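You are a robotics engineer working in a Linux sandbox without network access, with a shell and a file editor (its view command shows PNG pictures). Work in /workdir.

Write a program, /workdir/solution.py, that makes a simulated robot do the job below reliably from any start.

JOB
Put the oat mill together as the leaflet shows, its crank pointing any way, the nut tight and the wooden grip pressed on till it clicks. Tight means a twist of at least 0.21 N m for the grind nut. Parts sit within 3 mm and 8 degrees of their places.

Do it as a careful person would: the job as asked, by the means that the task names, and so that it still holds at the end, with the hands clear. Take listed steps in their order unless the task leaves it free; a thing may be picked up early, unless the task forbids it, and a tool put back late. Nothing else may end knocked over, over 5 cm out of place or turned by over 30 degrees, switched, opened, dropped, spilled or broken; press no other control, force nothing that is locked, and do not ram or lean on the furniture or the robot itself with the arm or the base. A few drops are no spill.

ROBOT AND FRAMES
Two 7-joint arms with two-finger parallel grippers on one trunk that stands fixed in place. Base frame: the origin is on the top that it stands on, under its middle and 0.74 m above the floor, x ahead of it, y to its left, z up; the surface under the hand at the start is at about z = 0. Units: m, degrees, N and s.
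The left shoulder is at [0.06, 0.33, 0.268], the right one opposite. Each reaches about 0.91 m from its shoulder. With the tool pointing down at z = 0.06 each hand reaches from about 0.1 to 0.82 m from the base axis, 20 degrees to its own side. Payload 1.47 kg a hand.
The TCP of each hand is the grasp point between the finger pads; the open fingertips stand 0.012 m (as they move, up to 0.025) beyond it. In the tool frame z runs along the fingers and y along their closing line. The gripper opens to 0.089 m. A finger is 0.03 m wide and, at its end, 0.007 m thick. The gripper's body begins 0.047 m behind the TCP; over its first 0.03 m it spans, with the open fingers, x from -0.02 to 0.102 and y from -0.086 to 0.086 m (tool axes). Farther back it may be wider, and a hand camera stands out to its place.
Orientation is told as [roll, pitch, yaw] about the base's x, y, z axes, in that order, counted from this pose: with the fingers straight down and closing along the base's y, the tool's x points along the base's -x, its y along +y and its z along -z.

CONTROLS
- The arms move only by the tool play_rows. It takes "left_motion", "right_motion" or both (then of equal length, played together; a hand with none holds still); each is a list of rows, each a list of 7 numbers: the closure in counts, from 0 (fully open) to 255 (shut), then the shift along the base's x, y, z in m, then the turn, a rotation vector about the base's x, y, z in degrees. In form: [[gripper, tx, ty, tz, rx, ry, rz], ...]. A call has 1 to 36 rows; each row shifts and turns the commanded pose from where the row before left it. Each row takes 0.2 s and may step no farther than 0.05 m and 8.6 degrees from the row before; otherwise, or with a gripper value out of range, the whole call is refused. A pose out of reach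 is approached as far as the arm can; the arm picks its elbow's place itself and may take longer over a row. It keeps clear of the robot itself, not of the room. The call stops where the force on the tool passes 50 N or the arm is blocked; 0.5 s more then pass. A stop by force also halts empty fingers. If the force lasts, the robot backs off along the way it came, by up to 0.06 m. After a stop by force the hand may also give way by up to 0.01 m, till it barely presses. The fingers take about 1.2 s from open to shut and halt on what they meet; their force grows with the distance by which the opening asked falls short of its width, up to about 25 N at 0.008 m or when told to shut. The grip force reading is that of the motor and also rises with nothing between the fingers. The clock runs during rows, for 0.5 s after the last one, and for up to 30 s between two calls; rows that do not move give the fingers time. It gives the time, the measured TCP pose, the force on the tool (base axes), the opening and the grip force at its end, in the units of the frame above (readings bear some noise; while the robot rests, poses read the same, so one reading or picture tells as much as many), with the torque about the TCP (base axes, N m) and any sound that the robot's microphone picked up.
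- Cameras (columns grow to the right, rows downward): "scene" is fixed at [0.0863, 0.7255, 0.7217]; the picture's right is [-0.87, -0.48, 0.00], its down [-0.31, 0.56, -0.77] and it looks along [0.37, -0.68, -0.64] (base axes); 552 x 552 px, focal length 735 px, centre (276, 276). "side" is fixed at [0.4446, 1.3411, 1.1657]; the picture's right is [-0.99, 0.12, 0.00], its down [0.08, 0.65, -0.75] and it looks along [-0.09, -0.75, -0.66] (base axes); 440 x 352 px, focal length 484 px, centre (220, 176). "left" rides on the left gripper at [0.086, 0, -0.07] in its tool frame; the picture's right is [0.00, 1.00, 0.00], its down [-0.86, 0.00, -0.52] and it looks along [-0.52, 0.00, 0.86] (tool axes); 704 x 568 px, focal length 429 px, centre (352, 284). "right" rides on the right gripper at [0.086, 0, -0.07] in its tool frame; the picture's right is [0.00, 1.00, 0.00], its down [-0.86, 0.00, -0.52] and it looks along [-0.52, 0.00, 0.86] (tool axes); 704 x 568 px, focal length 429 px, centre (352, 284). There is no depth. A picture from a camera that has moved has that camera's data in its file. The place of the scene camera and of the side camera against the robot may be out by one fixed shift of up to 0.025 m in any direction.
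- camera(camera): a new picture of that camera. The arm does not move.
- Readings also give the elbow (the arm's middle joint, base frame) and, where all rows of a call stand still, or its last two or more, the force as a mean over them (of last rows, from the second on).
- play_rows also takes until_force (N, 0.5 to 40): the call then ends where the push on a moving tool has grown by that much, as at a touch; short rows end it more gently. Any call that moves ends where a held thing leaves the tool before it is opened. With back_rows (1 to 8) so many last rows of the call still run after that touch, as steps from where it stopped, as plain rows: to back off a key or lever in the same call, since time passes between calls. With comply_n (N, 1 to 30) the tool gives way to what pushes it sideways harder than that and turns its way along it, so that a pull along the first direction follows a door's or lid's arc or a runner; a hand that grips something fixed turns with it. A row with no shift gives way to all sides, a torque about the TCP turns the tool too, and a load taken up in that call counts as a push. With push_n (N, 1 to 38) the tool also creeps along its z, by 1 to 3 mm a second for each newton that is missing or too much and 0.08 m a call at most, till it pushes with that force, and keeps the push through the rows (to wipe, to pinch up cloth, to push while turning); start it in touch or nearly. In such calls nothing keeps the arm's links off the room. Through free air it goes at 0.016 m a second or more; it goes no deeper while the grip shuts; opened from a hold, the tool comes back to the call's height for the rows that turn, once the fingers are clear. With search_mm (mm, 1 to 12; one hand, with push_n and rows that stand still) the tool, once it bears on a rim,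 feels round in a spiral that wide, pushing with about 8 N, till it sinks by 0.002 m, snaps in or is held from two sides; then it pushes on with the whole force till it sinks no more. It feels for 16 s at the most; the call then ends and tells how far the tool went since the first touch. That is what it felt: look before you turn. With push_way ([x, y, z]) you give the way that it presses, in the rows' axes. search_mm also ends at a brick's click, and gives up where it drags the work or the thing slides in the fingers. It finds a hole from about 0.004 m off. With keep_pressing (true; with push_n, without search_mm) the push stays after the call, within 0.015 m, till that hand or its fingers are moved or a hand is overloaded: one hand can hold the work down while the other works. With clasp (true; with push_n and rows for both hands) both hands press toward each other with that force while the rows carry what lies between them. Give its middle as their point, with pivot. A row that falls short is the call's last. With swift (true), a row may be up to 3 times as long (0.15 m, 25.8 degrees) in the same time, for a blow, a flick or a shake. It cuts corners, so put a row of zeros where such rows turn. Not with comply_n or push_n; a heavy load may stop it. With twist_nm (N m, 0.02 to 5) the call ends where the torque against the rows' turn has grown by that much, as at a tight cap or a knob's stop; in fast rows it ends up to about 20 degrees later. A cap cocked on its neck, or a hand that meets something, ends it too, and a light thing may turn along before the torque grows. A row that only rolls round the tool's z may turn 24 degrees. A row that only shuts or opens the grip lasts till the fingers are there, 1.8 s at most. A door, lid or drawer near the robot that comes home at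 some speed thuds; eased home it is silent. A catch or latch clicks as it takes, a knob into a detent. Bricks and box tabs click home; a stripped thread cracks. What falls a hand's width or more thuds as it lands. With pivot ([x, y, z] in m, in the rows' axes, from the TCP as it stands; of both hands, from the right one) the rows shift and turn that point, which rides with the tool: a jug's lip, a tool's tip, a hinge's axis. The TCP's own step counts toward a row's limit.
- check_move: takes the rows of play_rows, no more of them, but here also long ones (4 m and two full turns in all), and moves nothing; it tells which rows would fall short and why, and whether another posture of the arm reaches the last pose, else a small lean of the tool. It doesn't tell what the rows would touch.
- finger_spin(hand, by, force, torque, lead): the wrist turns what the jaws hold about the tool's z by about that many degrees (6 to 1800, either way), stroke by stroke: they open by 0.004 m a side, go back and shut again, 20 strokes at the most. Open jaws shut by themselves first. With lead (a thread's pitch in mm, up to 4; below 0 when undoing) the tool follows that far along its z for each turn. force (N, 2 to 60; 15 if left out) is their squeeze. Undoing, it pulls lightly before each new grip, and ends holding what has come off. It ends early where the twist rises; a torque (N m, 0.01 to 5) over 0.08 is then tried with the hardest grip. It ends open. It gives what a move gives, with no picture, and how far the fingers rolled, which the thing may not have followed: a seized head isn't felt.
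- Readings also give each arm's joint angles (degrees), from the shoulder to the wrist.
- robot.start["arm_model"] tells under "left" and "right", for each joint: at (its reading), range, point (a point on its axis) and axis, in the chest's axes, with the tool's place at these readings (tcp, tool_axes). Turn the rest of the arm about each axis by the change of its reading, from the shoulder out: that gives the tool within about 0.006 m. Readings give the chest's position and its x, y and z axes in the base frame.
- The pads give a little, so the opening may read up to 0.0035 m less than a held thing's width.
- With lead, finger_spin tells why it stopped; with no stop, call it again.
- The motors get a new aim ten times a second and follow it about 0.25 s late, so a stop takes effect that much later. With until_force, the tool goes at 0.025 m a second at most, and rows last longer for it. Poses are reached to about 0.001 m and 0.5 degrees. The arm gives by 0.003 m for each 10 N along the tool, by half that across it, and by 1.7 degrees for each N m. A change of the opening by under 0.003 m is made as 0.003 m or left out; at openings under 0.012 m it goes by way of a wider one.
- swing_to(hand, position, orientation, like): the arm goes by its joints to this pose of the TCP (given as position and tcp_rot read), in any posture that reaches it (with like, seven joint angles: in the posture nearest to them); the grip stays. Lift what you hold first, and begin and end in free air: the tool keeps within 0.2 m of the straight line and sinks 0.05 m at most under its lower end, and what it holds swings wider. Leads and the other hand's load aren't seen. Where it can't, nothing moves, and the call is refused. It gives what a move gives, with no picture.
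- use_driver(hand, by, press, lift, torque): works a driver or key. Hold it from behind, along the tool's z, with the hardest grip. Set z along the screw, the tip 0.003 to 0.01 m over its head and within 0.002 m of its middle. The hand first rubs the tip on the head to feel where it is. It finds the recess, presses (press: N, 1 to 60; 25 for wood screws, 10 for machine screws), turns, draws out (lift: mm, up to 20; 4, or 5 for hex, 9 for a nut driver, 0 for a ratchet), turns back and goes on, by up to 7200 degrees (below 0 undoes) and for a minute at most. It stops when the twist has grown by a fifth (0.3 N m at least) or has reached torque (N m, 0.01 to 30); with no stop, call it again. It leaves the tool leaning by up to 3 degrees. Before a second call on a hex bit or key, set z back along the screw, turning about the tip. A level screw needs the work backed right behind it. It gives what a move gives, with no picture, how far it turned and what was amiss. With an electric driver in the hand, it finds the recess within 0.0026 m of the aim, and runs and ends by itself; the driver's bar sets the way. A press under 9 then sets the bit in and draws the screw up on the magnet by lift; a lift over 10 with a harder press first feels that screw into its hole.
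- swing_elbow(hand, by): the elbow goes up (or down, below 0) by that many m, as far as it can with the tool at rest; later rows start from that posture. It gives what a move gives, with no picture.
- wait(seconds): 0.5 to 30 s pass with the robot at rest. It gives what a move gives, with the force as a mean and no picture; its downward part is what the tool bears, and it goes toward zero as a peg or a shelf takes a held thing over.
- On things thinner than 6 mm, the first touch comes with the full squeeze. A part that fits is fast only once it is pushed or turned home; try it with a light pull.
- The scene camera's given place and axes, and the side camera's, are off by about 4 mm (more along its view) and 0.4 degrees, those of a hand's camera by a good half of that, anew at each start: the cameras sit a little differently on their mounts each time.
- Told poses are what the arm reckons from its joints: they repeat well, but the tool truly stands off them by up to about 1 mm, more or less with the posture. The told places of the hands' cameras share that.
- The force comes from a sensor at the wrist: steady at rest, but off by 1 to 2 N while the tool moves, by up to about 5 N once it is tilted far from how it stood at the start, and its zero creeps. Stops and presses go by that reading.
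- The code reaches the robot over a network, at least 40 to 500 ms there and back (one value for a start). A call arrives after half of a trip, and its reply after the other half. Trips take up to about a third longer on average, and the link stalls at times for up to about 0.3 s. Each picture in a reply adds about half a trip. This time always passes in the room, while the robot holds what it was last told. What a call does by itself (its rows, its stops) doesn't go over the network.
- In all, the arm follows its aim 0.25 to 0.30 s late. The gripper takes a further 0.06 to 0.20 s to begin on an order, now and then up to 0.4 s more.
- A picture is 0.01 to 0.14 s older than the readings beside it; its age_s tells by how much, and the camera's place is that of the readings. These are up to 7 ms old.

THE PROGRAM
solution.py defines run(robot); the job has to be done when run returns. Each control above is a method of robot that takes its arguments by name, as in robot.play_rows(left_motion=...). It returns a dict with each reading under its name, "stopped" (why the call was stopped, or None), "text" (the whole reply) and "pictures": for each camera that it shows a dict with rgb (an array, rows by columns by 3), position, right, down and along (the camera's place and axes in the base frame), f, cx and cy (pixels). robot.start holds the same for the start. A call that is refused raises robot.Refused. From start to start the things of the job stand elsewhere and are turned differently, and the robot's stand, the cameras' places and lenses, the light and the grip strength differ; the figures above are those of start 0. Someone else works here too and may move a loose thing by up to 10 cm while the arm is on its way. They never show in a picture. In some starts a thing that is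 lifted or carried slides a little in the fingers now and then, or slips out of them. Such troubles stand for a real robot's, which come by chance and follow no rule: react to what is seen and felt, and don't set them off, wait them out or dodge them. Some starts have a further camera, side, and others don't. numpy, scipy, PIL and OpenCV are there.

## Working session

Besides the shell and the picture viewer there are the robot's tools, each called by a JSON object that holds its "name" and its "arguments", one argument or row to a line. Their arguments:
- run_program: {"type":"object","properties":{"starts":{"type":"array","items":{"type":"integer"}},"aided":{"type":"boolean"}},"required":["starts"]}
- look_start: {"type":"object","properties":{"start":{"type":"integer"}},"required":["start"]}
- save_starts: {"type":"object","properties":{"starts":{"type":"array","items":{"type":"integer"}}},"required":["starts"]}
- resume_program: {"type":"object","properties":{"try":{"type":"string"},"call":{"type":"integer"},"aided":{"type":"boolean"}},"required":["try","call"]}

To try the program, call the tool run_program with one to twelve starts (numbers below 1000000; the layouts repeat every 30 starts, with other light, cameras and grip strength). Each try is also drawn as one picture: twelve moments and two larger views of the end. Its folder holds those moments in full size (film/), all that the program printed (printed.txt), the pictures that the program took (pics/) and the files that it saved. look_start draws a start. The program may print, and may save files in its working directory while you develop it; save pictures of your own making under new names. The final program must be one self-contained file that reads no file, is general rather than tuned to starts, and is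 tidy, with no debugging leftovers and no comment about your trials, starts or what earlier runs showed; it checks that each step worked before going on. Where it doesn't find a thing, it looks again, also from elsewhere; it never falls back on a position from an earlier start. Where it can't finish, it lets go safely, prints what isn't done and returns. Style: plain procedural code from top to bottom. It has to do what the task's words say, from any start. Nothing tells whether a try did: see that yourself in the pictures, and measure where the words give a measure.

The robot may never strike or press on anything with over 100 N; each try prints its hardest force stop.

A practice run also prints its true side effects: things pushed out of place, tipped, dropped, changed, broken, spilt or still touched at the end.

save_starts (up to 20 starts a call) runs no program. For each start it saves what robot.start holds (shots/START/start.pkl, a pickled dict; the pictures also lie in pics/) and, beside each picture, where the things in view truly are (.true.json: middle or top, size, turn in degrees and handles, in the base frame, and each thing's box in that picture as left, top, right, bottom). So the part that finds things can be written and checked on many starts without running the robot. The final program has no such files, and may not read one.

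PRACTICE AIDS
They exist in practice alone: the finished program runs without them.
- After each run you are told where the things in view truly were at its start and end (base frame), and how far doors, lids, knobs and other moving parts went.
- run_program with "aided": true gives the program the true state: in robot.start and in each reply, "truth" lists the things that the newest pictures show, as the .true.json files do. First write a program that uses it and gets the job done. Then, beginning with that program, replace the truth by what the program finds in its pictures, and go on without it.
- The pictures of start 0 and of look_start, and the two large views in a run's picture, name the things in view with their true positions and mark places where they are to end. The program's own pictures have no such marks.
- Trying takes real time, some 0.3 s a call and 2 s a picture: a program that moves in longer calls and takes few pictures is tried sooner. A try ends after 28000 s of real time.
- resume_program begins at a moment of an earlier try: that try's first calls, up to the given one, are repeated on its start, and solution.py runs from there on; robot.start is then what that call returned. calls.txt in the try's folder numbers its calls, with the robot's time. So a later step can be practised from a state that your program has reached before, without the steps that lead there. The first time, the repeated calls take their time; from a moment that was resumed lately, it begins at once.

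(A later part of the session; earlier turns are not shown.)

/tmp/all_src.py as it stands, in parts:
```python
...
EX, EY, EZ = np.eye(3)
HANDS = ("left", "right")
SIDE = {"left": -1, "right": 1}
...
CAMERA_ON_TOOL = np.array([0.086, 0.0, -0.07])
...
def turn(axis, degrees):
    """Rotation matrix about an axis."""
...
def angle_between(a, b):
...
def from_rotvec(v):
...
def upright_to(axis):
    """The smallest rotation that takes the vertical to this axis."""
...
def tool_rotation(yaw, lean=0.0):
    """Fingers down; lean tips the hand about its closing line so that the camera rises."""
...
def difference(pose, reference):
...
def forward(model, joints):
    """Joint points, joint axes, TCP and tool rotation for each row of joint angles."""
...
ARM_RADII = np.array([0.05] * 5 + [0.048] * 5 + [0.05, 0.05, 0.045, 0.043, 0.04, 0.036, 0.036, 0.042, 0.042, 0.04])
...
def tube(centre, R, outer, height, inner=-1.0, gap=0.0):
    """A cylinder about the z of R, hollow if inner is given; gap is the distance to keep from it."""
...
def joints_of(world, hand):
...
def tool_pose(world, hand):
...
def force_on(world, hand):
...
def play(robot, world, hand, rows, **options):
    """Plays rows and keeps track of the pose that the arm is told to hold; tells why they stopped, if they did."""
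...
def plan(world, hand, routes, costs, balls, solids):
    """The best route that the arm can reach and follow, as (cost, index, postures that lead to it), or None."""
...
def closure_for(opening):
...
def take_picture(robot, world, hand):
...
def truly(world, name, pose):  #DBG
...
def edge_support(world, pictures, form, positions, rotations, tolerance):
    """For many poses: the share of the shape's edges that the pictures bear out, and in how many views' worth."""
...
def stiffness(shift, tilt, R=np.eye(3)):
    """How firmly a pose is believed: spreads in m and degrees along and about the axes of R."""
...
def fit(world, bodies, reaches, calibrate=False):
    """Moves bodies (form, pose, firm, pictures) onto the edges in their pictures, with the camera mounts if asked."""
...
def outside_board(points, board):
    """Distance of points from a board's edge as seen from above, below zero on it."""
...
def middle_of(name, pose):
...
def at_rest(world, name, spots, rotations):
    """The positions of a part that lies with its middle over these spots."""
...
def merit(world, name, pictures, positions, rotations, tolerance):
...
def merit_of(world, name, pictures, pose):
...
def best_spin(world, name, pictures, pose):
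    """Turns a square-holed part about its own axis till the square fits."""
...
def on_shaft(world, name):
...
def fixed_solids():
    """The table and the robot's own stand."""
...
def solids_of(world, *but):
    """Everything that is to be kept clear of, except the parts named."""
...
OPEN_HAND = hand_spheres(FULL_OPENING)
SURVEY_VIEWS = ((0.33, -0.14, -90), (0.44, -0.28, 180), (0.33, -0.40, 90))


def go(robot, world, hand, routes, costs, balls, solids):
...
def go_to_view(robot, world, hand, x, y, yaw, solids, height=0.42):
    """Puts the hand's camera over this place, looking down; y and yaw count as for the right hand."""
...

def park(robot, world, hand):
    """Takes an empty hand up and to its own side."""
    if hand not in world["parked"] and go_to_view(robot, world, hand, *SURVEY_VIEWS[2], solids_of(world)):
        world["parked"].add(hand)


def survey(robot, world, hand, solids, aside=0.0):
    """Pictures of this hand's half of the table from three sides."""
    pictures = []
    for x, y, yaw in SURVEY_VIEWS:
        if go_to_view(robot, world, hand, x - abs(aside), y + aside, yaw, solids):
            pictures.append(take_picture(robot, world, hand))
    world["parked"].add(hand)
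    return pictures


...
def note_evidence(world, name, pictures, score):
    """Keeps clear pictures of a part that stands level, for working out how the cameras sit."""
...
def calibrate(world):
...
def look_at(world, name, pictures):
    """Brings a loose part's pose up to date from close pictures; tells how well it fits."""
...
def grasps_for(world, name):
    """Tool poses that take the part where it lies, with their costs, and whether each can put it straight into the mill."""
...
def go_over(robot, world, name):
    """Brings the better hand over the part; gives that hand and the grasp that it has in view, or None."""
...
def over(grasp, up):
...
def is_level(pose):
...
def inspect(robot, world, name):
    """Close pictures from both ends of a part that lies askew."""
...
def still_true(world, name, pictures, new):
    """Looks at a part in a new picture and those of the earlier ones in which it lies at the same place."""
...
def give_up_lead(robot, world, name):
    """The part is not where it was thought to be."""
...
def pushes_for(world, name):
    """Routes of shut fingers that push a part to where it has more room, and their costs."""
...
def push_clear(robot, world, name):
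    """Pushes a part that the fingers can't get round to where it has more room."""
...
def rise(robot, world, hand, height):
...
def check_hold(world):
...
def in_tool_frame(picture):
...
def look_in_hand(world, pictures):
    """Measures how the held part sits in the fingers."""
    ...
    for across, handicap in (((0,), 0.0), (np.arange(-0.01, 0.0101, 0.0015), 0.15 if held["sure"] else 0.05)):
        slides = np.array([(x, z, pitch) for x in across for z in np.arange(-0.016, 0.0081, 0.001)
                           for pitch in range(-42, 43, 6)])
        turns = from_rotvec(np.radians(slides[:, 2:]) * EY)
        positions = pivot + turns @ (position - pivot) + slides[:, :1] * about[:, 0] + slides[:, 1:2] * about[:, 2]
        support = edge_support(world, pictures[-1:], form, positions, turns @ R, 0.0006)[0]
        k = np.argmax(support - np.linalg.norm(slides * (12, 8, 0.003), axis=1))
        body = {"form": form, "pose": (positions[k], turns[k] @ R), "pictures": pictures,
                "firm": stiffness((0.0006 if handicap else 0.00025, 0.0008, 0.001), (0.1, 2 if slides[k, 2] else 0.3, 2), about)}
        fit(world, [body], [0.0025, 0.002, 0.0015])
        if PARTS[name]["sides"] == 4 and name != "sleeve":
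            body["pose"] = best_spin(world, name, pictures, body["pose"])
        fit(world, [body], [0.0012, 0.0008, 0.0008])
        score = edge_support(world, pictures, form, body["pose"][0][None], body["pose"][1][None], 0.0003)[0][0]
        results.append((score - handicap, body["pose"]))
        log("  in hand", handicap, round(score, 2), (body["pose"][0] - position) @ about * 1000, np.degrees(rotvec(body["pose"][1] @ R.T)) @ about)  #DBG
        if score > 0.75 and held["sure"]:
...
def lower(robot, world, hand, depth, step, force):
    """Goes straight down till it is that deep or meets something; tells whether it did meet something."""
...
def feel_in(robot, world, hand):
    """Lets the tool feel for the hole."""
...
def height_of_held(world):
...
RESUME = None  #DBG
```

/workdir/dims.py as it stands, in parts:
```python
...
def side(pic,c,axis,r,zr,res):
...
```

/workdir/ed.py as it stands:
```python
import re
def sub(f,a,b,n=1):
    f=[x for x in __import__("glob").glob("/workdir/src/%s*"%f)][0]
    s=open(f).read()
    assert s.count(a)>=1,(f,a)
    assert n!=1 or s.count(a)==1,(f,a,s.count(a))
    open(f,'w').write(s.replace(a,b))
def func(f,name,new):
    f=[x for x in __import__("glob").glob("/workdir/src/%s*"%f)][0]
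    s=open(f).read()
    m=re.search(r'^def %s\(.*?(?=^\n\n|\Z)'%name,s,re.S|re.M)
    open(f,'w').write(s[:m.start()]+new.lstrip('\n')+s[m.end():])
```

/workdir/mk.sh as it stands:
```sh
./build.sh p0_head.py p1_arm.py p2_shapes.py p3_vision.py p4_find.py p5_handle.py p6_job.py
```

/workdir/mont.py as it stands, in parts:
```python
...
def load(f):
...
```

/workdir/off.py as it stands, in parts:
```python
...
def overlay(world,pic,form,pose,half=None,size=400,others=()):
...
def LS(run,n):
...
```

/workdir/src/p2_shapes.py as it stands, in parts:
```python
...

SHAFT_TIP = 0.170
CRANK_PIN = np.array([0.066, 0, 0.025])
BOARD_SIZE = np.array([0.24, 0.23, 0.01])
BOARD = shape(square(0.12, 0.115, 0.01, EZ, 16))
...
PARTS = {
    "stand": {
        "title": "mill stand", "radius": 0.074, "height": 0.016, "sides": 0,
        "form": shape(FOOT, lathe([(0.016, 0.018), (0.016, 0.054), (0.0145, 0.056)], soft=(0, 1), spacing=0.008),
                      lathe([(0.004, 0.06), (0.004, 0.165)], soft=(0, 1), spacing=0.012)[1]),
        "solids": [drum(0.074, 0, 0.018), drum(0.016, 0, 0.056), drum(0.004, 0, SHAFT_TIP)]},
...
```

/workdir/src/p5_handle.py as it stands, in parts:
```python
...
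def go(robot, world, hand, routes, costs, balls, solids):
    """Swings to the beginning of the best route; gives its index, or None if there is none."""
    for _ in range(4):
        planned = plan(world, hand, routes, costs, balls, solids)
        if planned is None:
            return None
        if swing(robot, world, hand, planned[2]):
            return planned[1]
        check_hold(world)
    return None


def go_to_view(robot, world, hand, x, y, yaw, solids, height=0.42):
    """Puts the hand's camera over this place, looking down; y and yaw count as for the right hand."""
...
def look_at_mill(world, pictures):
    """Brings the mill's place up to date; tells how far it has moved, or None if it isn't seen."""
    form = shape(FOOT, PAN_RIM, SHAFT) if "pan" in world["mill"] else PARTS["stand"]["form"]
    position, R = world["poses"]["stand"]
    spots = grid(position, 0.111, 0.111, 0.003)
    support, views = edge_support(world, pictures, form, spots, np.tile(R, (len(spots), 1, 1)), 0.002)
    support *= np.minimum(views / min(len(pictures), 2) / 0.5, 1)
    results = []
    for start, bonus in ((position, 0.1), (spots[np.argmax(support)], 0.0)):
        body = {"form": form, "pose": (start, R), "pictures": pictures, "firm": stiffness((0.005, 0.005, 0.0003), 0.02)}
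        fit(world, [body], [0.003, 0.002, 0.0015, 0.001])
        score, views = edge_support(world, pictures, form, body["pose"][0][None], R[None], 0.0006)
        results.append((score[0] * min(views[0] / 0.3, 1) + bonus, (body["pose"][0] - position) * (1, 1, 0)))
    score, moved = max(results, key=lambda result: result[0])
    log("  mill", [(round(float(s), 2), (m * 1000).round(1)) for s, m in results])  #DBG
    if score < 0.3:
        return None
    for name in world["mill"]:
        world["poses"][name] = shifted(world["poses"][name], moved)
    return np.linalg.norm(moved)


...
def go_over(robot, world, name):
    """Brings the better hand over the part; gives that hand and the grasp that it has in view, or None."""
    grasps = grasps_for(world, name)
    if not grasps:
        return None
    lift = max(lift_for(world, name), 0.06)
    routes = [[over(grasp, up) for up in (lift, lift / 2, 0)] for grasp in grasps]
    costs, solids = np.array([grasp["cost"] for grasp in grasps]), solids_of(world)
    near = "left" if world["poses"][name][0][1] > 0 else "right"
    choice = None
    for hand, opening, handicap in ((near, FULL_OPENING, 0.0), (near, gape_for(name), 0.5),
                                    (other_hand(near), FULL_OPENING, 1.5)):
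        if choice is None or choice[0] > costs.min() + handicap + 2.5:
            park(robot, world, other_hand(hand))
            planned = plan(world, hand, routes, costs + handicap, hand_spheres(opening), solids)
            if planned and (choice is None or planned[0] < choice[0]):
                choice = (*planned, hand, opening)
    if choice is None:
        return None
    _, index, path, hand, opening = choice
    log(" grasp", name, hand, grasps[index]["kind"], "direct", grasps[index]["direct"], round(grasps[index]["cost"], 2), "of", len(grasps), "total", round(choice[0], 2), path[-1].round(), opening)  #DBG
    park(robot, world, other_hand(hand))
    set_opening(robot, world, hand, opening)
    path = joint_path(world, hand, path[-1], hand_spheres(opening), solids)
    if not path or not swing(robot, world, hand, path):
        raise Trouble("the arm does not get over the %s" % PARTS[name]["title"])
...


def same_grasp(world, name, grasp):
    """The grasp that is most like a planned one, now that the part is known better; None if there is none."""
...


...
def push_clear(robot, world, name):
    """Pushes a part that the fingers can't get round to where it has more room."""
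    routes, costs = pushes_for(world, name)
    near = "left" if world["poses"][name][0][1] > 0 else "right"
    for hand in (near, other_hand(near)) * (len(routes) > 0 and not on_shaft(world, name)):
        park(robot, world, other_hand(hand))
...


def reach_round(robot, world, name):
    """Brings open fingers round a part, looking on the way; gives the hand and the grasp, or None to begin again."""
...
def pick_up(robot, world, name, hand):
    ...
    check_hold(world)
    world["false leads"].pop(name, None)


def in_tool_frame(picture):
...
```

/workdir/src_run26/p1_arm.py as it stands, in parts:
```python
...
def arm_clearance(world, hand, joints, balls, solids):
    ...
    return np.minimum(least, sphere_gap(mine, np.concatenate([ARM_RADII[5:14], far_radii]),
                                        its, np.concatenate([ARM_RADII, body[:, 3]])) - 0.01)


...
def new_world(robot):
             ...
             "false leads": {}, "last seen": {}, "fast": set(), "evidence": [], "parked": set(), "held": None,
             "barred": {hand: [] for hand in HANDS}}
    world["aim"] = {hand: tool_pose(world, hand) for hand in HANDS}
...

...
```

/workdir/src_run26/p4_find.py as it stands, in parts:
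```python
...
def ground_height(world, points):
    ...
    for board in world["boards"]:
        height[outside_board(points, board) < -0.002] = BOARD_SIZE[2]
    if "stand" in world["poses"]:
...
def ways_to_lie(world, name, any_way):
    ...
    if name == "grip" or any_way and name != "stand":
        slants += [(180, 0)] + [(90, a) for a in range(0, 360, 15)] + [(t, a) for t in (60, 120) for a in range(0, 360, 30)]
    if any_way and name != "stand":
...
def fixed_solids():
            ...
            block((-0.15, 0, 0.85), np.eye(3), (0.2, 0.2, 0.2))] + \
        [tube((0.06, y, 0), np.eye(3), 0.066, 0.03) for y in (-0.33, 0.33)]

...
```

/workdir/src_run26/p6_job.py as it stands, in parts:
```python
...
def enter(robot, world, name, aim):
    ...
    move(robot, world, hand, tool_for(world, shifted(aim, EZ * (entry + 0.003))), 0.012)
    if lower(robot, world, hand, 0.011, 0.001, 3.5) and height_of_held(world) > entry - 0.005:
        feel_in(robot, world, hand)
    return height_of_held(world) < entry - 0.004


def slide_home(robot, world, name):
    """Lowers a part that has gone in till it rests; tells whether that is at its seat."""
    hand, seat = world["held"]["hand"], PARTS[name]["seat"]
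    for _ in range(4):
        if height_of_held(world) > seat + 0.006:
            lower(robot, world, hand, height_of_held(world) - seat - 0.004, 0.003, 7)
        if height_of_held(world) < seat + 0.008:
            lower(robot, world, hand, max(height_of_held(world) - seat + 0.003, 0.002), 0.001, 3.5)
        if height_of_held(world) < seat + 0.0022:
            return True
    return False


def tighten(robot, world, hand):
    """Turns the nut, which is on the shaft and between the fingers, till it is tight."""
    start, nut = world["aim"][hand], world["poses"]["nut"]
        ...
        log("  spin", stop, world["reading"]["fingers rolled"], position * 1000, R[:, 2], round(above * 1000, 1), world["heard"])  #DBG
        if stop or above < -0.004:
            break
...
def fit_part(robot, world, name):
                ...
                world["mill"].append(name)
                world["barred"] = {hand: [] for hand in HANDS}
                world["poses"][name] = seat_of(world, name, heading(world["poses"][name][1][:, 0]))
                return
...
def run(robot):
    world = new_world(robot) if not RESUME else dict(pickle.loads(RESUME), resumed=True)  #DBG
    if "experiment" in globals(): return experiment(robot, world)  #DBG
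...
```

```bash
cd /workdir && python3 - <<'E'
from ed import *
sub('p5','0.0006 if handicap else 0.00025, 0.0008','0.0006 if handicap else 0.00015, 0.0008')
exec(open('off.py').read())
def show(*a): pass
ims=[]
for s,a,b in ((5,10,11),(0,86,87)):
    p,w=LS((26,s),a); q,w=LS((26,s),b)
    print(w['mount'],q['opening'])
    h0=w['held']['pose']; look_in_hand(w,[p,q]); n=w['held']['name']
    ims.append(overlay(w,in_tool_frame(q),PARTS[n]['form'],w['held']['pose'],size=700,others=[(PARTS[n]['form'],h0)]))
cv2.imwrite('v/a.png',np.hstack(ims))
E
```

```text
{'left': (array([ 0.0019, -0.001 , -0.002 ]), array([[ 1.    ,  0.0022, -0.0028],
       [-0.0022,  1.    ,  0.0013],
       [ 0.0028, -0.0013,  1.    ]])), 'right': (array([-0.0006, -0.0004, -0.0001]), array([[ 1.    ,  0.0004, -0.0006],
       [-0.0004,  1.    ,  0.0002],
       [ 0.0006, -0.0002,  1.    ]]))} 0.0383
  in hand 0.0 0.61 [1.3644 1.2993 1.619 ] [-0.2231 -4.8946 -2.7357]
  in hand 0.15 0.48 [-0.1607  0.4418 -3.8466] [-0.116  -4.1989 -1.4844]
{'left': (array([-0.0015, -0.0021,  0.0026]), array([[ 1.    ,  0.0069, -0.0007],
       [-0.0069,  1.    ,  0.0023],
       [ 0.0007, -0.0023,  1.    ]])), 'right': (array([ 0.0048,  0.0003, -0.0016]), array([[ 1.    , -0.0061, -0.0019],
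       [ 0.0061,  1.    , -0.0029],
       [ 0.0019,  0.0029,  1.    ]]))} 0.0256
  in hand 0.0 0.49 [-3.9442  0.0098  0.8121] [ 0.0602 13.808  -0.5707]
  in hand 0.15 0.59 [ 1.8246  0.4792 -3.7118] [-0.0218 10.6434  0.3104]
```

View /workdir/v/a.png

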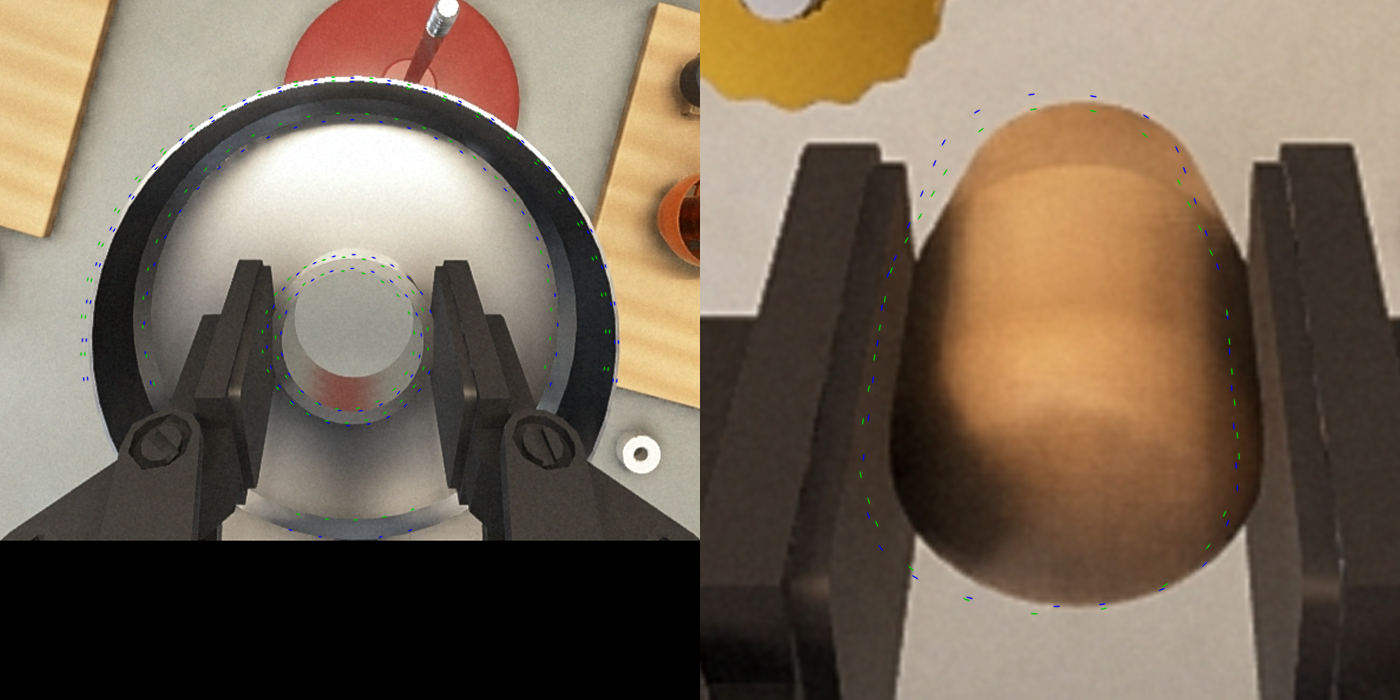

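```bash
cd /workdir && python3 - <<'E'
from ed import *
sub('p5','''    results = []
    for across, handicap in (((0,), 0.0), (np.arange(-0.01, 0.0101, 0.0015), 0.15 if held["sure"] else 0.05)):
        slides = np.array([(x, z, pitch) for x in across for z in np.arange(-0.016, 0.0081, 0.001)
                           for pitch in range(-42, 43, 6)])
        turns = from_rotvec(np.radians(slides[:, 2:]) * EY)
        positions = pivot + turns @ (position - pivot) + slides[:, :1] * about[:, 0] + slides[:, 1:2] * about[:, 2]
        support = edge_support(world, pictures[-1:], form, positions, turns @ R, 0.0006)[0]
        k = np.argmax(support - np.linalg.norm(slides * (12, 8, 0.003), axis=1))
        body = {"form": form, "pose": (positions[k], turns[k] @ R), "pictures": pictures,
                "firm": stiffness((0.0006 if handicap else 0.00015, 0.0008, 0.001), (0.1, 2 if slides[k, 2] else 0.3, 2), about)}
        fit(world, [body], [0.0025, 0.002, 0.0015])
''','''    results, aside = [], np.arange(-0.003, 0.0031, 0.00075) - position[1]
    for across, handicap in (((0,), 0.0), (np.arange(-0.01, 0.0101, 0.0015), 0.15 if held["sure"] else 0.05)):
        slides = np.array([(x, y, z, pitch) for x in across for y in aside for z in np.arange(-0.016, 0.0081, 0.001)
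                           for pitch in range(-42, 43, 6)])
        turns = from_rotvec(np.radians(slides[:, 3:]) * EY)
        positions = pivot + turns @ (position - pivot) + slides[:, :3] @ about.T
        support = edge_support(world, pictures[-1:], form, positions, turns @ R, 0.0006)[0]
        k = np.argmax(support - np.linalg.norm(slides * (12, 12, 8, 0.003), axis=1))
        spreads = (0.0006 if handicap else 0.00015, 0.0006, 0.001), (0.1, 2 if slides[k, 3] else 0.3, 2)
        body = {"form": form, "pose": (positions[k], turns[k] @ R), "pictures": pictures, "firm": stiffness(*spreads, about)}
        fit(world, [body], [0.0015, 0.0015])
        aside = [body["pose"][0][1] - position[1]]
''')
E
python3 t_e.py
```

```text
0 pan 0.76(-0.3 -1.1 0.1 0) pan 0.78(0.8 -0.3 0.3 -4) bed 0.57(0.8 0.3 -0.4 -5) sle 0.93(-0.1 0.7 -0.5 0) run 0.73(0.1 -0.1 -0.8 0) hop 0.87(-0.4 0.8 0.5 -0) cra 0.71(0.4 1.1 0.5 -0) col 0.69(0.3 1.4 0.5 0) nut 0.68(0.5 -0.6 -0.1 0) gri 0.65(0.2 1.8 -0.9 -0)
1 pan 0.81(0.4 0.7 -1.2 0) bed 0.82(0.3 0.9 -0.4 -0) sle 0.93(-0.0 -0.7 0.3 1) run 0.68(0.1 1.3 0.3 0) hop 0.85(-0.4 -0.8 0.3 0) cra 0.74(-0.2 -0.7 0.3 -0) col 0.73(0.1 0.8 0.7 1) nut 0.62(0.2 0.8 -0.2 0) gri 0.90(0.3 -0.7 -0.8 0)
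2 pan 0.76(-0.1 -0.0 -1.4 1) bed 0.71(0.3 -0.2 -0.5 0) sle 0.93(0.1 -0.1 0.6 0) run 0.84(0.4 0.2 -1.3 0) hop 0.86(-0.3 0.3 1.3 0) cra 0.74(-0.4 0.3 0.8 -0) col 0.66(0.1 0.5 0.2 -0) nut 0.70(0.4 0.5 -0.4 0) gri 0.87(0.3 0.5 0.2 0)
3 pan 0.75(0.4 -0.2 -0.5 -1) bed 0.84(0.1 -0.1 0.1 -0) sle 0.93(-0.1 -0.0 0.9 0) run 0.84(0.1 -1.3 0.3 0) hop 0.79(-0.0 -0.2 1.1 0) cra 0.71(0.3 -0.4 0.7 -0) col 0.74(0.0 -0.0 0.2 1) nut 0.59(-0.0 -0.3 0.8 0) gri 0.88(0.1 -0.3 -0.5 0)
4 pan 0.75(0.0 0.8 -2.0 0) bed 0.78(0.2 0.8 -0.9 -0) sle 0.94(0.4 -0.2 0.1 1) run 0.87(0.2 1.1 -1.0 0) hop 0.85(0.4 -0.5 0.7 0) cra 0.61(0.3 -0.4 0.1 0) col 0.70(0.2 -0.4 -0.2 0) nut 0.69(0.5 0.4 -0.3 0) gri 0.84(0.1 -0.1 -0.7 0)
5 pan 0.76(0.0 1.9 0.2 0) pan 0.74(-0.5 1.6 3.5 2) pan 0.75(-0.9 2.4 0.7 1) bed 0.78(-0.0 1.6 1.4 -0) bed 0.78(0.2 -0.1 0.4 -1) sle 0.92(-0.1 1.1 0.1 0) run 0.88(0.5 1.2 1.3 1) hop 0.80(-0.1 0.8 0.5 0) cra 0.70(0.1 0.3 0.3 -0) col 0.61(0.1 0.6 0.1 -0) nut 0.68(0.3 0.4 0.1 -0) gri 0.92(0.1 0.5 -0.7 0)
6 pan 0.79(0.7 0.1 1.2 0) pan 0.81(-0.7 0.1 1.6 0) bed 0.83(0.1 0.2 0.6 -0) sle 0.92(-0.0 -0.8 0.4 0) run 0.89(-0.2 0.1 1.6 -0) hop 0.72(0.1 -1.0 1.4 1) cra 0.72(-0.3 -0.6 -0.5 -1) col 0.77(0.1 -1.1 -0.8 0) nut 0.60(0.1 0.3 0.4 -0) gri 0.91(0.3 0.1 -0.0 0)
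8 pan 0.82(-0.4 0.2 1.4 0) bed 0.83(0.2 0.4 0.5 -0) sle 0.90(0.1 0.8 0.6 0) run 0.91(-0.1 0.3 0.6 -0) hop 0.81(-0.1 0.8 0.6 0) cra 0.72(-0.3 0.6 1.1 -0)
0.7823811776667899
```

```bash
cd /workdir && python3 - <<'E'
from ed import *
func('p4','polish','''
def settled(world, name, pose):
    """The pose let down, or raised, onto the ground; the crank may lie on its holders."""
    position = at_rest(world, name, middle_of(name, pose)[None], pose[1][None])[0]
    position[2] += 0.01 * round((pose[0][2] - position[2]) / 0.01) * (name == "crank")
    return position, pose[1]


def fit_loose(world, name, pictures, pose, firm, reaches, resting):
    """Fits a part in stages, between which one that rests on the ground is put back onto it."""
    body = {"form": PARTS[name]["form"], "pose": pose, "firm": firm, "pictures": pictures}
    for stage, reach in enumerate((*reaches, 0.0015, 0.001)):
        if resting:
            body["pose"] = settled(world, name, body["pose"])
        if stage == len(reaches) and PARTS[name]["sides"] == 4 and not (resting and abs(pose[1][2, 2]) < 1e-6):
            body["pose"] = best_spin(world, name, pictures, body["pose"])
        fit(world, [body], [reach] * 2)
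    return merit_of(world, name, pictures, body["pose"]), body["pose"]


def polish(world, name, pictures, pose, reach=0.003):
    """Fits a loose part; it is taken to lie flat, or else to rest on the ground, if that fits about as well."""
    score, pose = fit_loose(world, name, pictures, pose, stiffness((0.003, 0.003, 0.001), 4), (reach, 0.0018), False)
    results = [(score, pose)]
    face = pose[1][:, np.argmax(np.abs(pose[1][2])) if name == "sleeve" else 2]
    up, upright = face * np.sign(face[2]), abs(face @ pose[1][:, 2]) > 0.5
    if angle_between(up, EZ) < (7 if upright else 46):
        R = upright_to(up).T @ pose[1]
        score, flat = fit_loose(world, name, pictures, (middle_of(name, pose) - R[:, 2] * PARTS[name]["height"] / 2, R),
                                stiffness((0.003, 0.003, 0.0001), (0.02, 0.02, 4)), (0.0018,), True)
        results.append((score + (0.05 if upright else 0.12), flat))
    elif abs(settled(world, name, pose)[0][2] - pose[0][2]) < 0.006:
        score, pose = fit_loose(world, name, pictures, pose, stiffness((0.003, 0.003, 0.0001), 3), (0.0025,), True)
        results.append((score + 0.08, pose))
    return max(results, key=lambda result: result[0])
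''')
E
cat > t_f.py <<'E'
exec(open('off.py').read())
import re,sys
def show(*a): pass
def log(*a): pass
E=[]
for s in (0,2,3,5,6,8):
    L=open('runs/026_start%d/log.txt'%s).read()
    out=[]
    for m in list(re.finditer(r'picture (\d+) [^\n]*\n  look at (\w+) ([\d.]+) [^\n]*ERR (\[[^\]]*\]) tilt (\d+)/(\d+)',L)):
        if int(m[6])<3 or len([o for o in out if m[2] in o])>7: continue
        p,w=LS((26,s),int(m[1])); name=m[2]
        if name not in w['poses']: continue
        sc=look_at(w,name,[p]); t=truly(w,name,w['poses'][name])
        old=np.array(m[4][1:-1].split(),float); new=np.array(t.split('[')[1].split(']')[0].split(),float)
        E.append((np.abs(old),np.abs(new)))
        out.append('  %s %s %s %s %s -> %.2f %s'%(m[1],name,m[3],m[4],m[5],sc,t))
    print(s); print('\n'.join(out[::2]))
print(np.mean(E,0),np.max(E,0))
E
python3 t_f.py
```

```text
0
  27 runner 0.89 [0.9 0.8 1.2] 10 -> 0.98 ERR [0.2 0.9 0. ] tilt 10/11
  29 runner 0.88 [0.4 0.3 1. ] 11 -> 1.00 ERR [ 0.7  0.  -0.1] tilt 11/11
  55 nut 0.78 [ 0.1 -1.9  1.6] 44 -> 0.86 ERR [ 0.4 -2.   2.1] tilt 44/44
  57 nut 0.66 [-0.5  0.4  0.8] 44 -> 0.87 ERR [-0.2 -0.   2.1] tilt 45/44
  68 grip 0.73 [ 0.3  0.5 -0.5] 83 -> 0.89 ERR [-1.6  0.9  2.3] tilt 67/82
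  70 grip 0.66 [-0.7 -2.1 -1.1] 87 -> 0.99 ERR [-0.1  0.2  0.6] tilt 81/82
  72 grip 0.78 [-0.6  0.6  0.4] 67 -> 0.89 ERR [-1.6  1.   2.5] tilt 66/82
  74 grip 0.7 [-0.7 -1.8 -1. ] 86 -> 0.99 ERR [-0.2  0.2  0.6] tilt 81/82
2
  25 runner 0.91 [-0.8  1.1 -0.3] 19 -> 0.99 ERR [-0.9  1.1 -0.6] tilt 19/20
  27 runner 0.86 [0.  0.3 0.8] 20 -> 1.00 ERR [ 0.4 -0.2 -0.5] tilt 18/20
  57 grip 0.68 [-0.8  0.8 -0.7] 82 -> 0.80 ERR [-1.3  0.5  0.5] tilt 78/82
  59 grip 0.57 [-0.6  0.8 -0.5] 83 -> 0.75 ERR [-0.6  0.6  0.5] tilt 81/82
3
  7 pan 0.86 [-0.1 -0.3  1.4] 8 -> 0.88 ERR [ 0.1 -0.4  1.2] tilt 9/9
  9 pan 0.84 [-0.3  0.1  0.7] 7 -> 0.96 ERR [-0.4 -0.7  0.1] tilt 8/9
  15 bed 0.82 [-0.1  0.6  0.6] 15 -> 0.89 ERR [-0.3  0.6  0.1] tilt 15/16
  17 bed 0.85 [0.2 0.3 1.1] 15 -> 0.96 ERR [0.8 0.5 0. ] tilt 14/16
  56 nut 0.72 [-0.5  0.4 -0.5] 13 -> 0.79 ERR [-0.1  0.1  0.2] tilt 14/15
  58 nut 0.74 [-0.2 -0.1  0.3] 14 -> 0.92 ERR [-0.1 -0.2  0.1] tilt 12/15
  69 grip 0.68 [ 1.7  1.8 -2.5] 91 -> 0.84 ERR [1.9 0.7 0.5] tilt 80/82
  71 grip 0.71 [ 1.7  1.2 -1. ] 82 -> 0.85 ERR [2.2 0.5 0.5] tilt 79/82
  78 grip 0.79 [ 1.5  0.5 -1.7] 84 -> 0.98 ERR [ 1.6  0.3 -0.7] tilt 80/82
5
  62 nut 0.76 [1.5 0.1 1.6] 38 -> 0.84 ERR [1.8 0.1 1.8] tilt 37/36
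  64 nut 0.73 [0.8 0.5 0.3] 36 -> 0.86 ERR [1.5 0.3 1.7] tilt 36/36
  75 grip 0.78 [-0.3 -2.4  0.7] 85 -> 0.87 ERR [-0.3 -2.3  0.3] tilt 85/82
  77 grip 0.65 [-0.  -0.9 -0.8] 81 -> 0.81 ERR [0.4 0.  0.2] tilt 80/82
6
  20 bed 0.87 [-0.4 -0.   1.2] 12 -> 0.96 ERR [-1.2 -0.1 -0.2] tilt 12/13
  22 bed 0.89 [-0.6  0.2  0.9] 12 -> 1.02 ERR [ 0.2  0.5 -0. ] tilt 12/13
  58 nut 0.7 [1.5 1.4 1.5] 17 -> 0.80 ERR [1.  1.3 0.8] tilt 16/16
  60 nut 0.61 [-0.9  1.2 -2.1] 15 -> 0.89 ERR [1.5 1.3 0.6] tilt 16/16
  62 nut 0.74 [0.6 1.1 0.1] 15 -> 0.81 ERR [1.1 1.1 0.9] tilt 16/16
  64 nut 0.62 [-1.   1.  -2.1] 15 -> 0.88 ERR [1.3 1.2 0.6] tilt 17/16
  75 grip 0.66 [2.7 0.2 0.8] 87 -> 0.73 ERR [1.3 0.8 0.5] tilt 82/82
  78 grip 0.6 [-0.3 -0.1 -1.7] 83 -> 0.78 ERR [-1.8  1.   0.2] tilt 82/82
  80 grip 0.5 [1.9 0.3 0.2] 86 -> 0.78 ERR [-1.8 -0.3  0.5] tilt 77/82
  82 grip 0.59 [-0.1 -0.5 -2.5] 84 -> 0.75 ERR [-1.9  1.1  0.2] tilt 81/82
8
  43 collar 0.89 [-0.   0.2  1.7] 40 -> 0.98 ERR [-0.1  0.2  0.1] tilt 39/40
  45 collar 0.84 [ 0.1  0.3 -2.3] 39 -> 0.92 ERR [ 1.5 -1.2  0.2] tilt 40/40
  50 collar 0.93 [-0.9  0.3  1.8] 27 -> 1.00 ERR [-1.   0.3  0.5] tilt 26/27
  52 collar 0.89 [-1.  -0.  -2.4] 25 -> 0.95 ERR [ 1.6 -0.5  0.5] tilt 26/27
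[[0.6654 0.5987 1.1308]
 [0.9872 0.6769 0.5859]] [[2.9 2.4 3.2]
 [2.8 2.5 2.5]]
```

```bash
cd /workdir && python3 - <<'E'
from ed import *
func('p4','polish','''
def polish(world, name, pictures, pose, reach=0.003):
    """Fits a loose part; it is taken to lie flat, or else to rest on the ground, if that fits about as well."""
    score, pose = fit_loose(world, name, pictures, pose, stiffness((0.003, 0.003, 0.001), 4), (reach, 0.0018), False)
    results, axis = [(score, pose)], pose[1][:, 2]
    up, within, bonus = axis * np.sign(axis[2]), 7, 0.05
    if name == "sleeve" and abs(axis[2]) < 0.5:
        face = pose[1][:, np.argmax(np.abs(pose[1][2]))]
        up, within, bonus = face * np.sign(face[2]), 46, 0.12
    elif name == "grip" and abs(axis[2]) < 0.6:
        up, within, bonus = turn(np.cross(axis, EZ), GRIP_LYING_TILT) @ axis, 24, 0.14
    if angle_between(up, EZ) < within:
        R = upright_to(up).T @ pose[1]
        score, flat = fit_loose(world, name, pictures, (middle_of(name, pose) - R[:, 2] * PARTS[name]["height"] / 2, R),
                                stiffness((0.003, 0.003, 0.0001), (0.02, 0.02, 4)), (0.0018,), True)
        results.append((score + bonus, flat))
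    elif abs(settled(world, name, pose)[0][2] - pose[0][2]) < 0.006:
        score, pose = fit_loose(world, name, pictures, pose, stiffness((0.003, 0.003, 0.0003), 3), (0.0025,), True)
        results.append((score + 0.08, pose))
    return max(results, key=lambda result: result[0])
''')
sub('p2','SHAFT_TIP = 0.170\n','SHAFT_TIP = 0.170\nGRIP_LYING_TILT = 82\n')
sub('p4','height[outside_board(points, board) < -0.002]','height[outside_board(points, board) < -0.004]')
sub('p4','[(90, a) for a in range(0, 360, 15)] + [(t, a) for t in (60, 120) for a in range(0, 360, 30)]','[(GRIP_LYING_TILT if name == "grip" else 90, a) for a in range(0, 360, 15)]\n        slants += [(t, a) for t in (60, 120) for a in range(0, 360, 30)]')
E
python3 t_f.py | grep "grip\|nut\|\[\[\|\]\]"
```

```text
  55 nut 0.78 [ 0.1 -1.9  1.6] 44 -> 0.86 ERR [ 0.4 -2.   2.1] tilt 44/44
  57 nut 0.66 [-0.5  0.4  0.8] 44 -> 0.87 ERR [-0.2 -0.   2.1] tilt 45/44
  68 grip 0.73 [ 0.3  0.5 -0.5] 83 -> 0.86 ERR [-1.3  1.4  4.3] tilt 54/82
  70 grip 0.66 [-0.7 -2.1 -1.1] 87 -> 1.05 ERR [-0.1  0.3  0.4] tilt 81/82
  72 grip 0.78 [-0.6  0.6  0.4] 67 -> 0.86 ERR [-1.3  1.4  4.4] tilt 53/82
  74 grip 0.7 [-0.7 -1.8 -1. ] 86 -> 1.05 ERR [-0.2  0.2  0.4] tilt 81/82
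  57 grip 0.68 [-0.8  0.8 -0.7] 82 -> 0.85 ERR [-1.4  0.4  0.4] tilt 81/82
  59 grip 0.57 [-0.6  0.8 -0.5] 83 -> 0.80 ERR [-0.6  0.7  0.4] tilt 81/82
  56 nut 0.72 [-0.5  0.4 -0.5] 13 -> 0.79 ERR [-0.2  0.2  0.2] tilt 14/15
  58 nut 0.74 [-0.2 -0.1  0.3] 14 -> 0.92 ERR [-0.1 -0.2  0.1] tilt 12/15
  69 grip 0.68 [ 1.7  1.8 -2.5] 91 -> 0.90 ERR [1.9 0.6 0.4] tilt 81/82
  71 grip 0.71 [ 1.7  1.2 -1. ] 82 -> 0.93 ERR [2.2 0.5 0.4] tilt 81/82
  78 grip 0.79 [ 1.5  0.5 -1.7] 84 -> 1.03 ERR [ 1.1 -0.8  0.4] tilt 81/82
  62 nut 0.76 [1.5 0.1 1.6] 38 -> 0.84 ERR [1.8 0.1 1.8] tilt 37/36
  64 nut 0.73 [0.8 0.5 0.3] 36 -> 0.86 ERR [1.5 0.3 1.7] tilt 36/36
  75 grip 0.78 [-0.3 -2.4  0.7] 85 -> 0.93 ERR [-0.5 -1.5  0.4] tilt 82/82
  77 grip 0.65 [-0.  -0.9 -0.8] 81 -> 0.86 ERR [0.3 0.3 0.3] tilt 81/82
  58 nut 0.7 [1.5 1.4 1.5] 17 -> 0.80 ERR [0.8 1.3 0.5] tilt 16/16
  60 nut 0.61 [-0.9  1.2 -2.1] 15 -> 0.88 ERR [1.4 1.4 0.5] tilt 17/16
  62 nut 0.74 [0.6 1.1 0.1] 15 -> 0.80 ERR [0.8 1.1 0.4] tilt 15/16
  64 nut 0.62 [-1.   1.  -2.1] 15 -> 0.88 ERR [1.2 1.3 0.5] tilt 17/16
  75 grip 0.66 [2.7 0.2 0.8] 87 -> 0.82 ERR [2.  0.5 0.4] tilt 82/82
  78 grip 0.6 [-0.3 -0.1 -1.7] 83 -> 0.85 ERR [-2.   1.1  0.4] tilt 82/82
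  80 grip 0.5 [1.9 0.3 0.2] 86 -> 0.82 ERR [-1.8 -0.4  0.4] tilt 81/82
  82 grip 0.59 [-0.1 -0.5 -2.5] 84 -> 0.81 ERR [-2.1  1.3  0.4] tilt 81/82
[[0.6654 0.5987 1.1308]
 [0.9154 0.6744 0.6167]] [[2.9 2.4 3.2]
 [2.9 2.4 4.4]]
```

```bash
cd /workdir && python3 - <<'E'
from ed import *
sub('p4','''    elif name == "grip" and abs(axis[2]) < 0.6:
        up, within, bonus = turn(np.cross(axis, EZ), GRIP_LYING_TILT) @ axis, 24, 0.14''','''    elif name == "grip" and abs(axis[2]) < 0.8:
        up, within, bonus = turn(np.cross(axis, EZ), GRIP_LYING_TILT) @ axis, 46, 0.14''')
# columns as solids, margins to the other arm
sub('p4','''        [tube((0.06, y, 0), np.eye(3), 0.066, 0.03) for y in (-0.33, 0.33)]''','''        [tube((0.06, y, 0), np.eye(3), radius, height, gap=gap) for y in (-0.33, 0.33)
         for radius, height, gap in ((0.066, 0.03, 0.0), (0.05, 0.3, 0.024))]''')
sub('p1','its, np.concatenate([ARM_RADII, body[:, 3]])) - 0.01)','its, np.concatenate([ARM_RADII, body[:, 3]])) - 0.022)')
func('p1','move','''
def rows_along(world, hand, poses, step):
    """Rows that take the tool through these poses in straight lines."""
    rows = []
    for start, end in zip([world["aim"][hand], *poses], poses):
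        change = difference(end, start)
        shift, spin = change[:3], np.degrees(change[3:])
        count = max(1, math.ceil(np.linalg.norm(shift) / step), math.ceil(np.linalg.norm(spin) / 7))
        rows += [[world["closure"][hand], *map(float, shift / count), *map(float, spin / count)]] * count
    return rows


def can_follow(robot, world, hand, *poses):
    """Whether the arm would get through these poses from where it is; if not, its posture is noted."""
    reply = robot.check_move(**{hand + "_motion": rows_along(world, hand, poses, 0.02)[:36]})
    if hand + " hand would fall short" in reply:
        log("    CHECK", reply["text"][:200])  #DBG
        world["barred"][hand].append(joints_of(world, hand))
        return False
    return True


def move(robot, world, hand, pose, step=0.025, **options):
    """A straight move of the tool; tells why it did not arrive, if it didn't."""
    stop = play(robot, world, hand, rows_along(world, hand, [pose], step), **options)
    log("    move miss", (difference(tool_pose(world, hand), pose) * (1000, 1000, 1000, 57, 57, 57)).round(1), stop and stop[:90])  #DBG
    short = difference(tool_pose(world, hand), pose)
    return stop or ("fell short" if np.linalg.norm(short[:3]) > 0.003 or np.linalg.norm(short[3:]) > 0.035 else None)
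''')
E
grep -n "at grasp fell short" -B6 runs/026_start6/log.txt | grep "miss" | tail -4; grep -n "out of reach" runs/026_start[0-6]/raw.txt | cut -c1-250 | head
```

```text
564-    move miss [ 0.4  0.7 -0.2  0.1 -0.   0.2] None
568-    move miss [ 3.7 -2.5  5.9  1.4  3.1  1. ] None
runs/026_start1/raw.txt:3631:left hand out of reach, approached as far as the arm can: row 4 (row 4: the arm would meet the robot's body; short by 0.004 m and 0.0 degrees)
runs/026_start1/raw.txt:3653:left hand out of reach, approached as far as the arm can: row 1 (row 1: the arm would meet the robot's body; short by 0.011 m and 0.0 degrees)
runs/026_start3/raw.txt:3235:right hand out of reach, approached as far as the arm can: row 3 (row 3: the arm would meet the robot's body; short by 0.01 m and 2.0 degrees)
runs/026_start6/raw.txt:5790:left hand out of reach, approached as far as the arm can: row 4 (row 4: the arm would meet the other arm; short by 0.011 m and 3.0 degrees)
runs/026_start6/raw.txt:6136:left hand out of reach, approached as far as the arm can: row 4 (row 4: the arm would meet the other arm; short by 0.007 m and 2.0 degrees)
runs/026_start6/raw.txt:6462:left hand out of reach, approached as far as the arm can: row 4 (row 4: the arm would meet the other arm; short by 0.004 m and 1.0 degrees)
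runs/026_start6/raw.txt:6829:left hand out of reach, approached as far as the arm can: row 2 (row 2: the arm would meet the other arm; short by 0.006 m and 3.0 degrees)
runs/026_start6/raw.txt:6915:left hand out of reach, approached as far as the arm can: row 5 (row 5: the arm would meet the other arm; short by 0.011 m and 3.0 degrees)
runs/026_start6/raw.txt:7261:left hand out of reach, approached as far as the arm can: row 5 (row 5: the arm would meet the other arm; short by 0.011 m and 3.0 degrees)
runs/026_start6/raw.txt:7607:left hand out of reach, approached as far as the arm can: row 3 (row 3: the arm would meet the other arm; short by 0.008 m and 2.0 degrees)
```

```bash
cd /workdir && python3 - <<'E'
from ed import *
func('p5','park','''
def park(robot, world, hand):
    """Takes an empty hand up and to its own side."""
    for view, height in ((PARKING_VIEW, 0.6), (SURVEY_VIEWS[2], 0.42)):
        if hand not in world["parked"] and go_to_view(robot, world, hand, *view, solids_of(world), height):
            world["parked"].add(hand)
''')
sub('p5','''            pictures.append(take_picture(robot, world, hand))
    world["parked"].add(hand)
''','''            pictures.append(take_picture(robot, world, hand))
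''')
sub('p5','(0.33, -0.40, 90))\n','(0.33, -0.40, 90))\nPARKING_VIEW = (0.3, -0.42, 90)\n')
exec(open('off.py').read())
for s in (8,6,0):
  w=pickle.load(open('runs/026_start%d/world_collar.pkl'%s,'rb'))
  w['room']=fixed_solids()+w['room'][6:]
  for hand in HANDS:
    x,y,yaw=PARKING_VIEW
    rotations = [tool_rotation(SIDE[hand] * (yaw + off), 18) for off in (0, -10, 10, -25, 25)]
    routes = [[(np.array([x, SIDE[hand] * y, 0.6]) - R @ CAMERA_ON_TOOL, R)] for R in rotations]
    p=plan(w,hand,routes,np.array([0,0,0,.5,.5]),OPEN_HAND,solids_of(w))
    P=forward(w['model'][hand],p[2][-1]); print('   elbow',P[0][0,3].round(2),'wrist',P[0][0,4].round(2),'tcp',P[2].round(2))
E
```

```text
  posture left 0.1 0.0 [ 10. -34.   2. 101. -18. 115.  94.] path 3
   elbow [-0.06  0.35  0.54] wrist [0.22 0.29 0.74] tcp [[0.3  0.36 0.51]]
  posture right 0.25 0.0 [ 24. -38.  -4. 104. -23. 116.  91.] path 1
   elbow [-0.07 -0.39  0.53] wrist [ 0.2  -0.3   0.74] tcp [[ 0.29 -0.36  0.51]]
  posture left 0.11 0.0 [ 46. -36. -15.  99. -29. 123. 110.] path 1
   elbow [-0.02  0.43  0.54] wrist [0.23 0.31 0.75] tcp [[0.3  0.36 0.51]]
  posture right 0.27 0.0 [ 19. -38.  -2. 104. -21. 115.  89.] path 1
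   elbow [-0.07 -0.38  0.53] wrist [ 0.2  -0.3   0.74] tcp [[ 0.29 -0.36  0.51]]
  posture left 0.12 0.0 [ 46. -36. -16.  99. -29. 123. 110.] path 1
   elbow [-0.02  0.43  0.54] wrist [0.23 0.31 0.75] tcp [[0.3  0.36 0.51]]
  posture right 0.45 0.0 [  2. -38.   5. 105. -16. 112.  80.] path 1
   elbow [-0.08 -0.33  0.53] wrist [ 0.2  -0.29  0.74] tcp [[ 0.29 -0.36  0.51]]
```

```bash
cd /workdir && python3 - <<'E'
from ed import *
sub('p6','''    if lower(robot, world, hand, 0.011, 0.001, 3.5) and height_of_held(world) > entry - 0.005:
        feel_in(robot, world, hand)
    return height_of_held(world) < entry - 0.004
''','''    for depth, force in ((0.011, 3.5), (0.008, 6)):
        if not lower(robot, world, hand, depth, 0.001, force) or height_of_held(world) < entry - 0.0055:
            return True
    feel_in(robot, world, hand)
    return height_of_held(world) < entry - 0.004
''')
func('p6','slide_home','''
def slide_home(robot, world, name):
    """Lowers a part that has gone in till it rests; tells whether that is at its seat."""
    hand, seat = world["held"]["hand"], PARTS[name]["seat"]
    for attempt in range(4):
        if attempt == 2:
            feel_in(robot, world, hand)
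        if height_of_held(world) > seat + 0.006:
            lower(robot, world, hand, height_of_held(world) - seat - 0.004, 0.003, 7)
        if height_of_held(world) < seat + 0.008:
            lower(robot, world, hand, max(height_of_held(world) - seat + 0.003, 0.002), 0.001, 3.5)
        if height_of_held(world) < seat + (0.005 if attempt else 0.0022):
            return True
    return False
''')
sub('p6','if stop or above < -0.004:','if stop or above < -0.008:')
sub('p6','''        check_hold(world)
        pictures = [take_picture(robot, world, hand)]
''','''        check_hold(world)
        if not can_follow(robot, world, hand, *route[1:]):
            continue
        pictures = [take_picture(robot, world, hand)]
''')
sub('p6','''                world["barred"] = {hand: [] for hand in HANDS}
''','''                world["barred"], world["misses"] = {hand: [] for hand in HANDS}, []
''')
sub('p1','''"barred": {hand: [] for hand in HANDS}}''','''"barred": {hand: [] for hand in HANDS}, "misses": []}''')
sub('p6','''dict(pickle.loads(RESUME), resumed=True)  #DBG''','''dict({"misses": []}, **pickle.loads(RESUME), resumed=True)  #DBG
    if RESUME: world["room"] = fixed_solids() + [s for s in world["room"] if not (s["round"] or s["centre"][2] < -0.4 or s["centre"][0] < -0.1)]  #DBG''')
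sub('p5','''    costs, solids = np.array([grasp["cost"] for grasp in grasps]), solids_of(world)
''','''    costs = np.array([grasp["cost"] + sum(3.0 for _, tool in world["misses"] if are_alike(tool, grasp["tool"]))
                      for grasp in grasps])
    solids = solids_of(world)
''')
sub('p5','''        if choice is None or choice[0] > costs.min() + handicap + 2.5:''','''        handicap += sum(1.0 for missed_by, _ in world["misses"] if missed_by == hand)
        if choice is None or choice[0] > costs.min() + handicap + 2.5:''')
func('p5','same_grasp','''
def are_alike(tool, other):
    change = difference(tool, other)
    return np.linalg.norm(change[:3]) < 0.02 and np.linalg.norm(change[3:]) < 0.3


def same_grasp(world, name, grasp):
    """The grasp that is most like a planned one, now that the part is known better; None if there is none."""
    grasps = grasps_for(world, name)
    alike = [other for other in grasps if are_alike(other["tool"], grasp["tool"]) and other["cost"] < grasp["cost"] + 2.5]
    if not alike or grasps[0]["least"] < grasp["least"] - 3:
        return None
    return min(alike, key=lambda other: other["cost"] + np.linalg.norm(difference(other["tool"], grasp["tool"])[3:]) * 5)
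''')
func('p5','reach_round','''
def descend(robot, world, name, hand, grasp, pictures):
    """Brings open fingers down round a part, looking on the way; gives the grasp that they are at, or None."""
    world["closure"][hand] = closure_for(grasp["gape"])
    stop = move(robot, world, hand, over(grasp, 0.04), 0.012)
    pictures = still_true(world, name, pictures, take_picture(robot, world, hand))
    if stop or len(pictures) < 2:
        return None
    if not on_shaft(world, name):
        note_evidence(world, name, pictures, world["score"])
        calibrate(world)
        world["poses"][name] = polish(world, name, pictures, world["poses"][name], 0.001)[1]
    grasp = same_grasp(world, name, grasp)
    if grasp is None or not can_follow(robot, world, hand, over(grasp, 0.03), grasp["tool"]):
        return None
    world["closure"][hand], world["poses"][name] = closure_for(grasp["gape"]), grasp["pose"]
    stop = move(robot, world, hand, over(grasp, 0.03), 0.012) or \\
        move(robot, world, hand, over(grasp, 0.003), 0.004, until_force=6) or move(robot, world, hand, grasp["tool"])
    last = take_picture(robot, world, hand)
    shown = merit(world, name, [last], *(a[None] for a in grasp["pose"]), 0.0015)[0]
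    log("  at grasp", stop, round(shown, 2), force_on(world, hand))  #DBG
    show(world, [last], PARTS[name]["form"], world["poses"][name], name + "_at")  #DBG
    return grasp if not stop and shown > 0.45 * world["score"] else None


def reach_round(robot, world, name):
    """Brings the better hand's fingers round a part; gives the hand and the grasp, or None to begin again."""
    pictures = [] if on_shaft(world, name) or is_level(world["poses"][name]) else inspect(robot, world, name)
    arrived = go_over(robot, world, name) if len(world["misses"]) < 7 else None
    if arrived is None:
        return push_clear(robot, world, name)
    hand, planned = arrived
    pictures = still_true(world, name, pictures, take_picture(robot, world, hand))
    if not pictures:
        return give_up_lead(robot, world, name)
    if is_level(world["poses"][name]):
        pictures = pictures[-1:]
    grasp = same_grasp(world, name, planned)
    if grasp and can_follow(robot, world, hand, over(grasp, 0.04), grasp["tool"]):
        grasp = descend(robot, world, name, hand, grasp, pictures)
        if grasp:
            return hand, grasp
        rise(robot, world, hand, 0.06)
    world["misses"].append((hand, planned["tool"]))
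    return None
''')
sub('p5','''    routes, costs = pushes_for(world, name)
''','''    routes, costs = pushes_for(world, name)
    world["misses"] = []
''')
sub('p5','''    world["false leads"].pop(name, None)
''','''    world["false leads"].pop(name, None)
    world["misses"] = []
''')
E
./res.sh 26:8 collar
```

```text
/workdir/runs/026_start8 t 413.3 ['184 413.3 s play_rows', '185 413.7 s camera']
```

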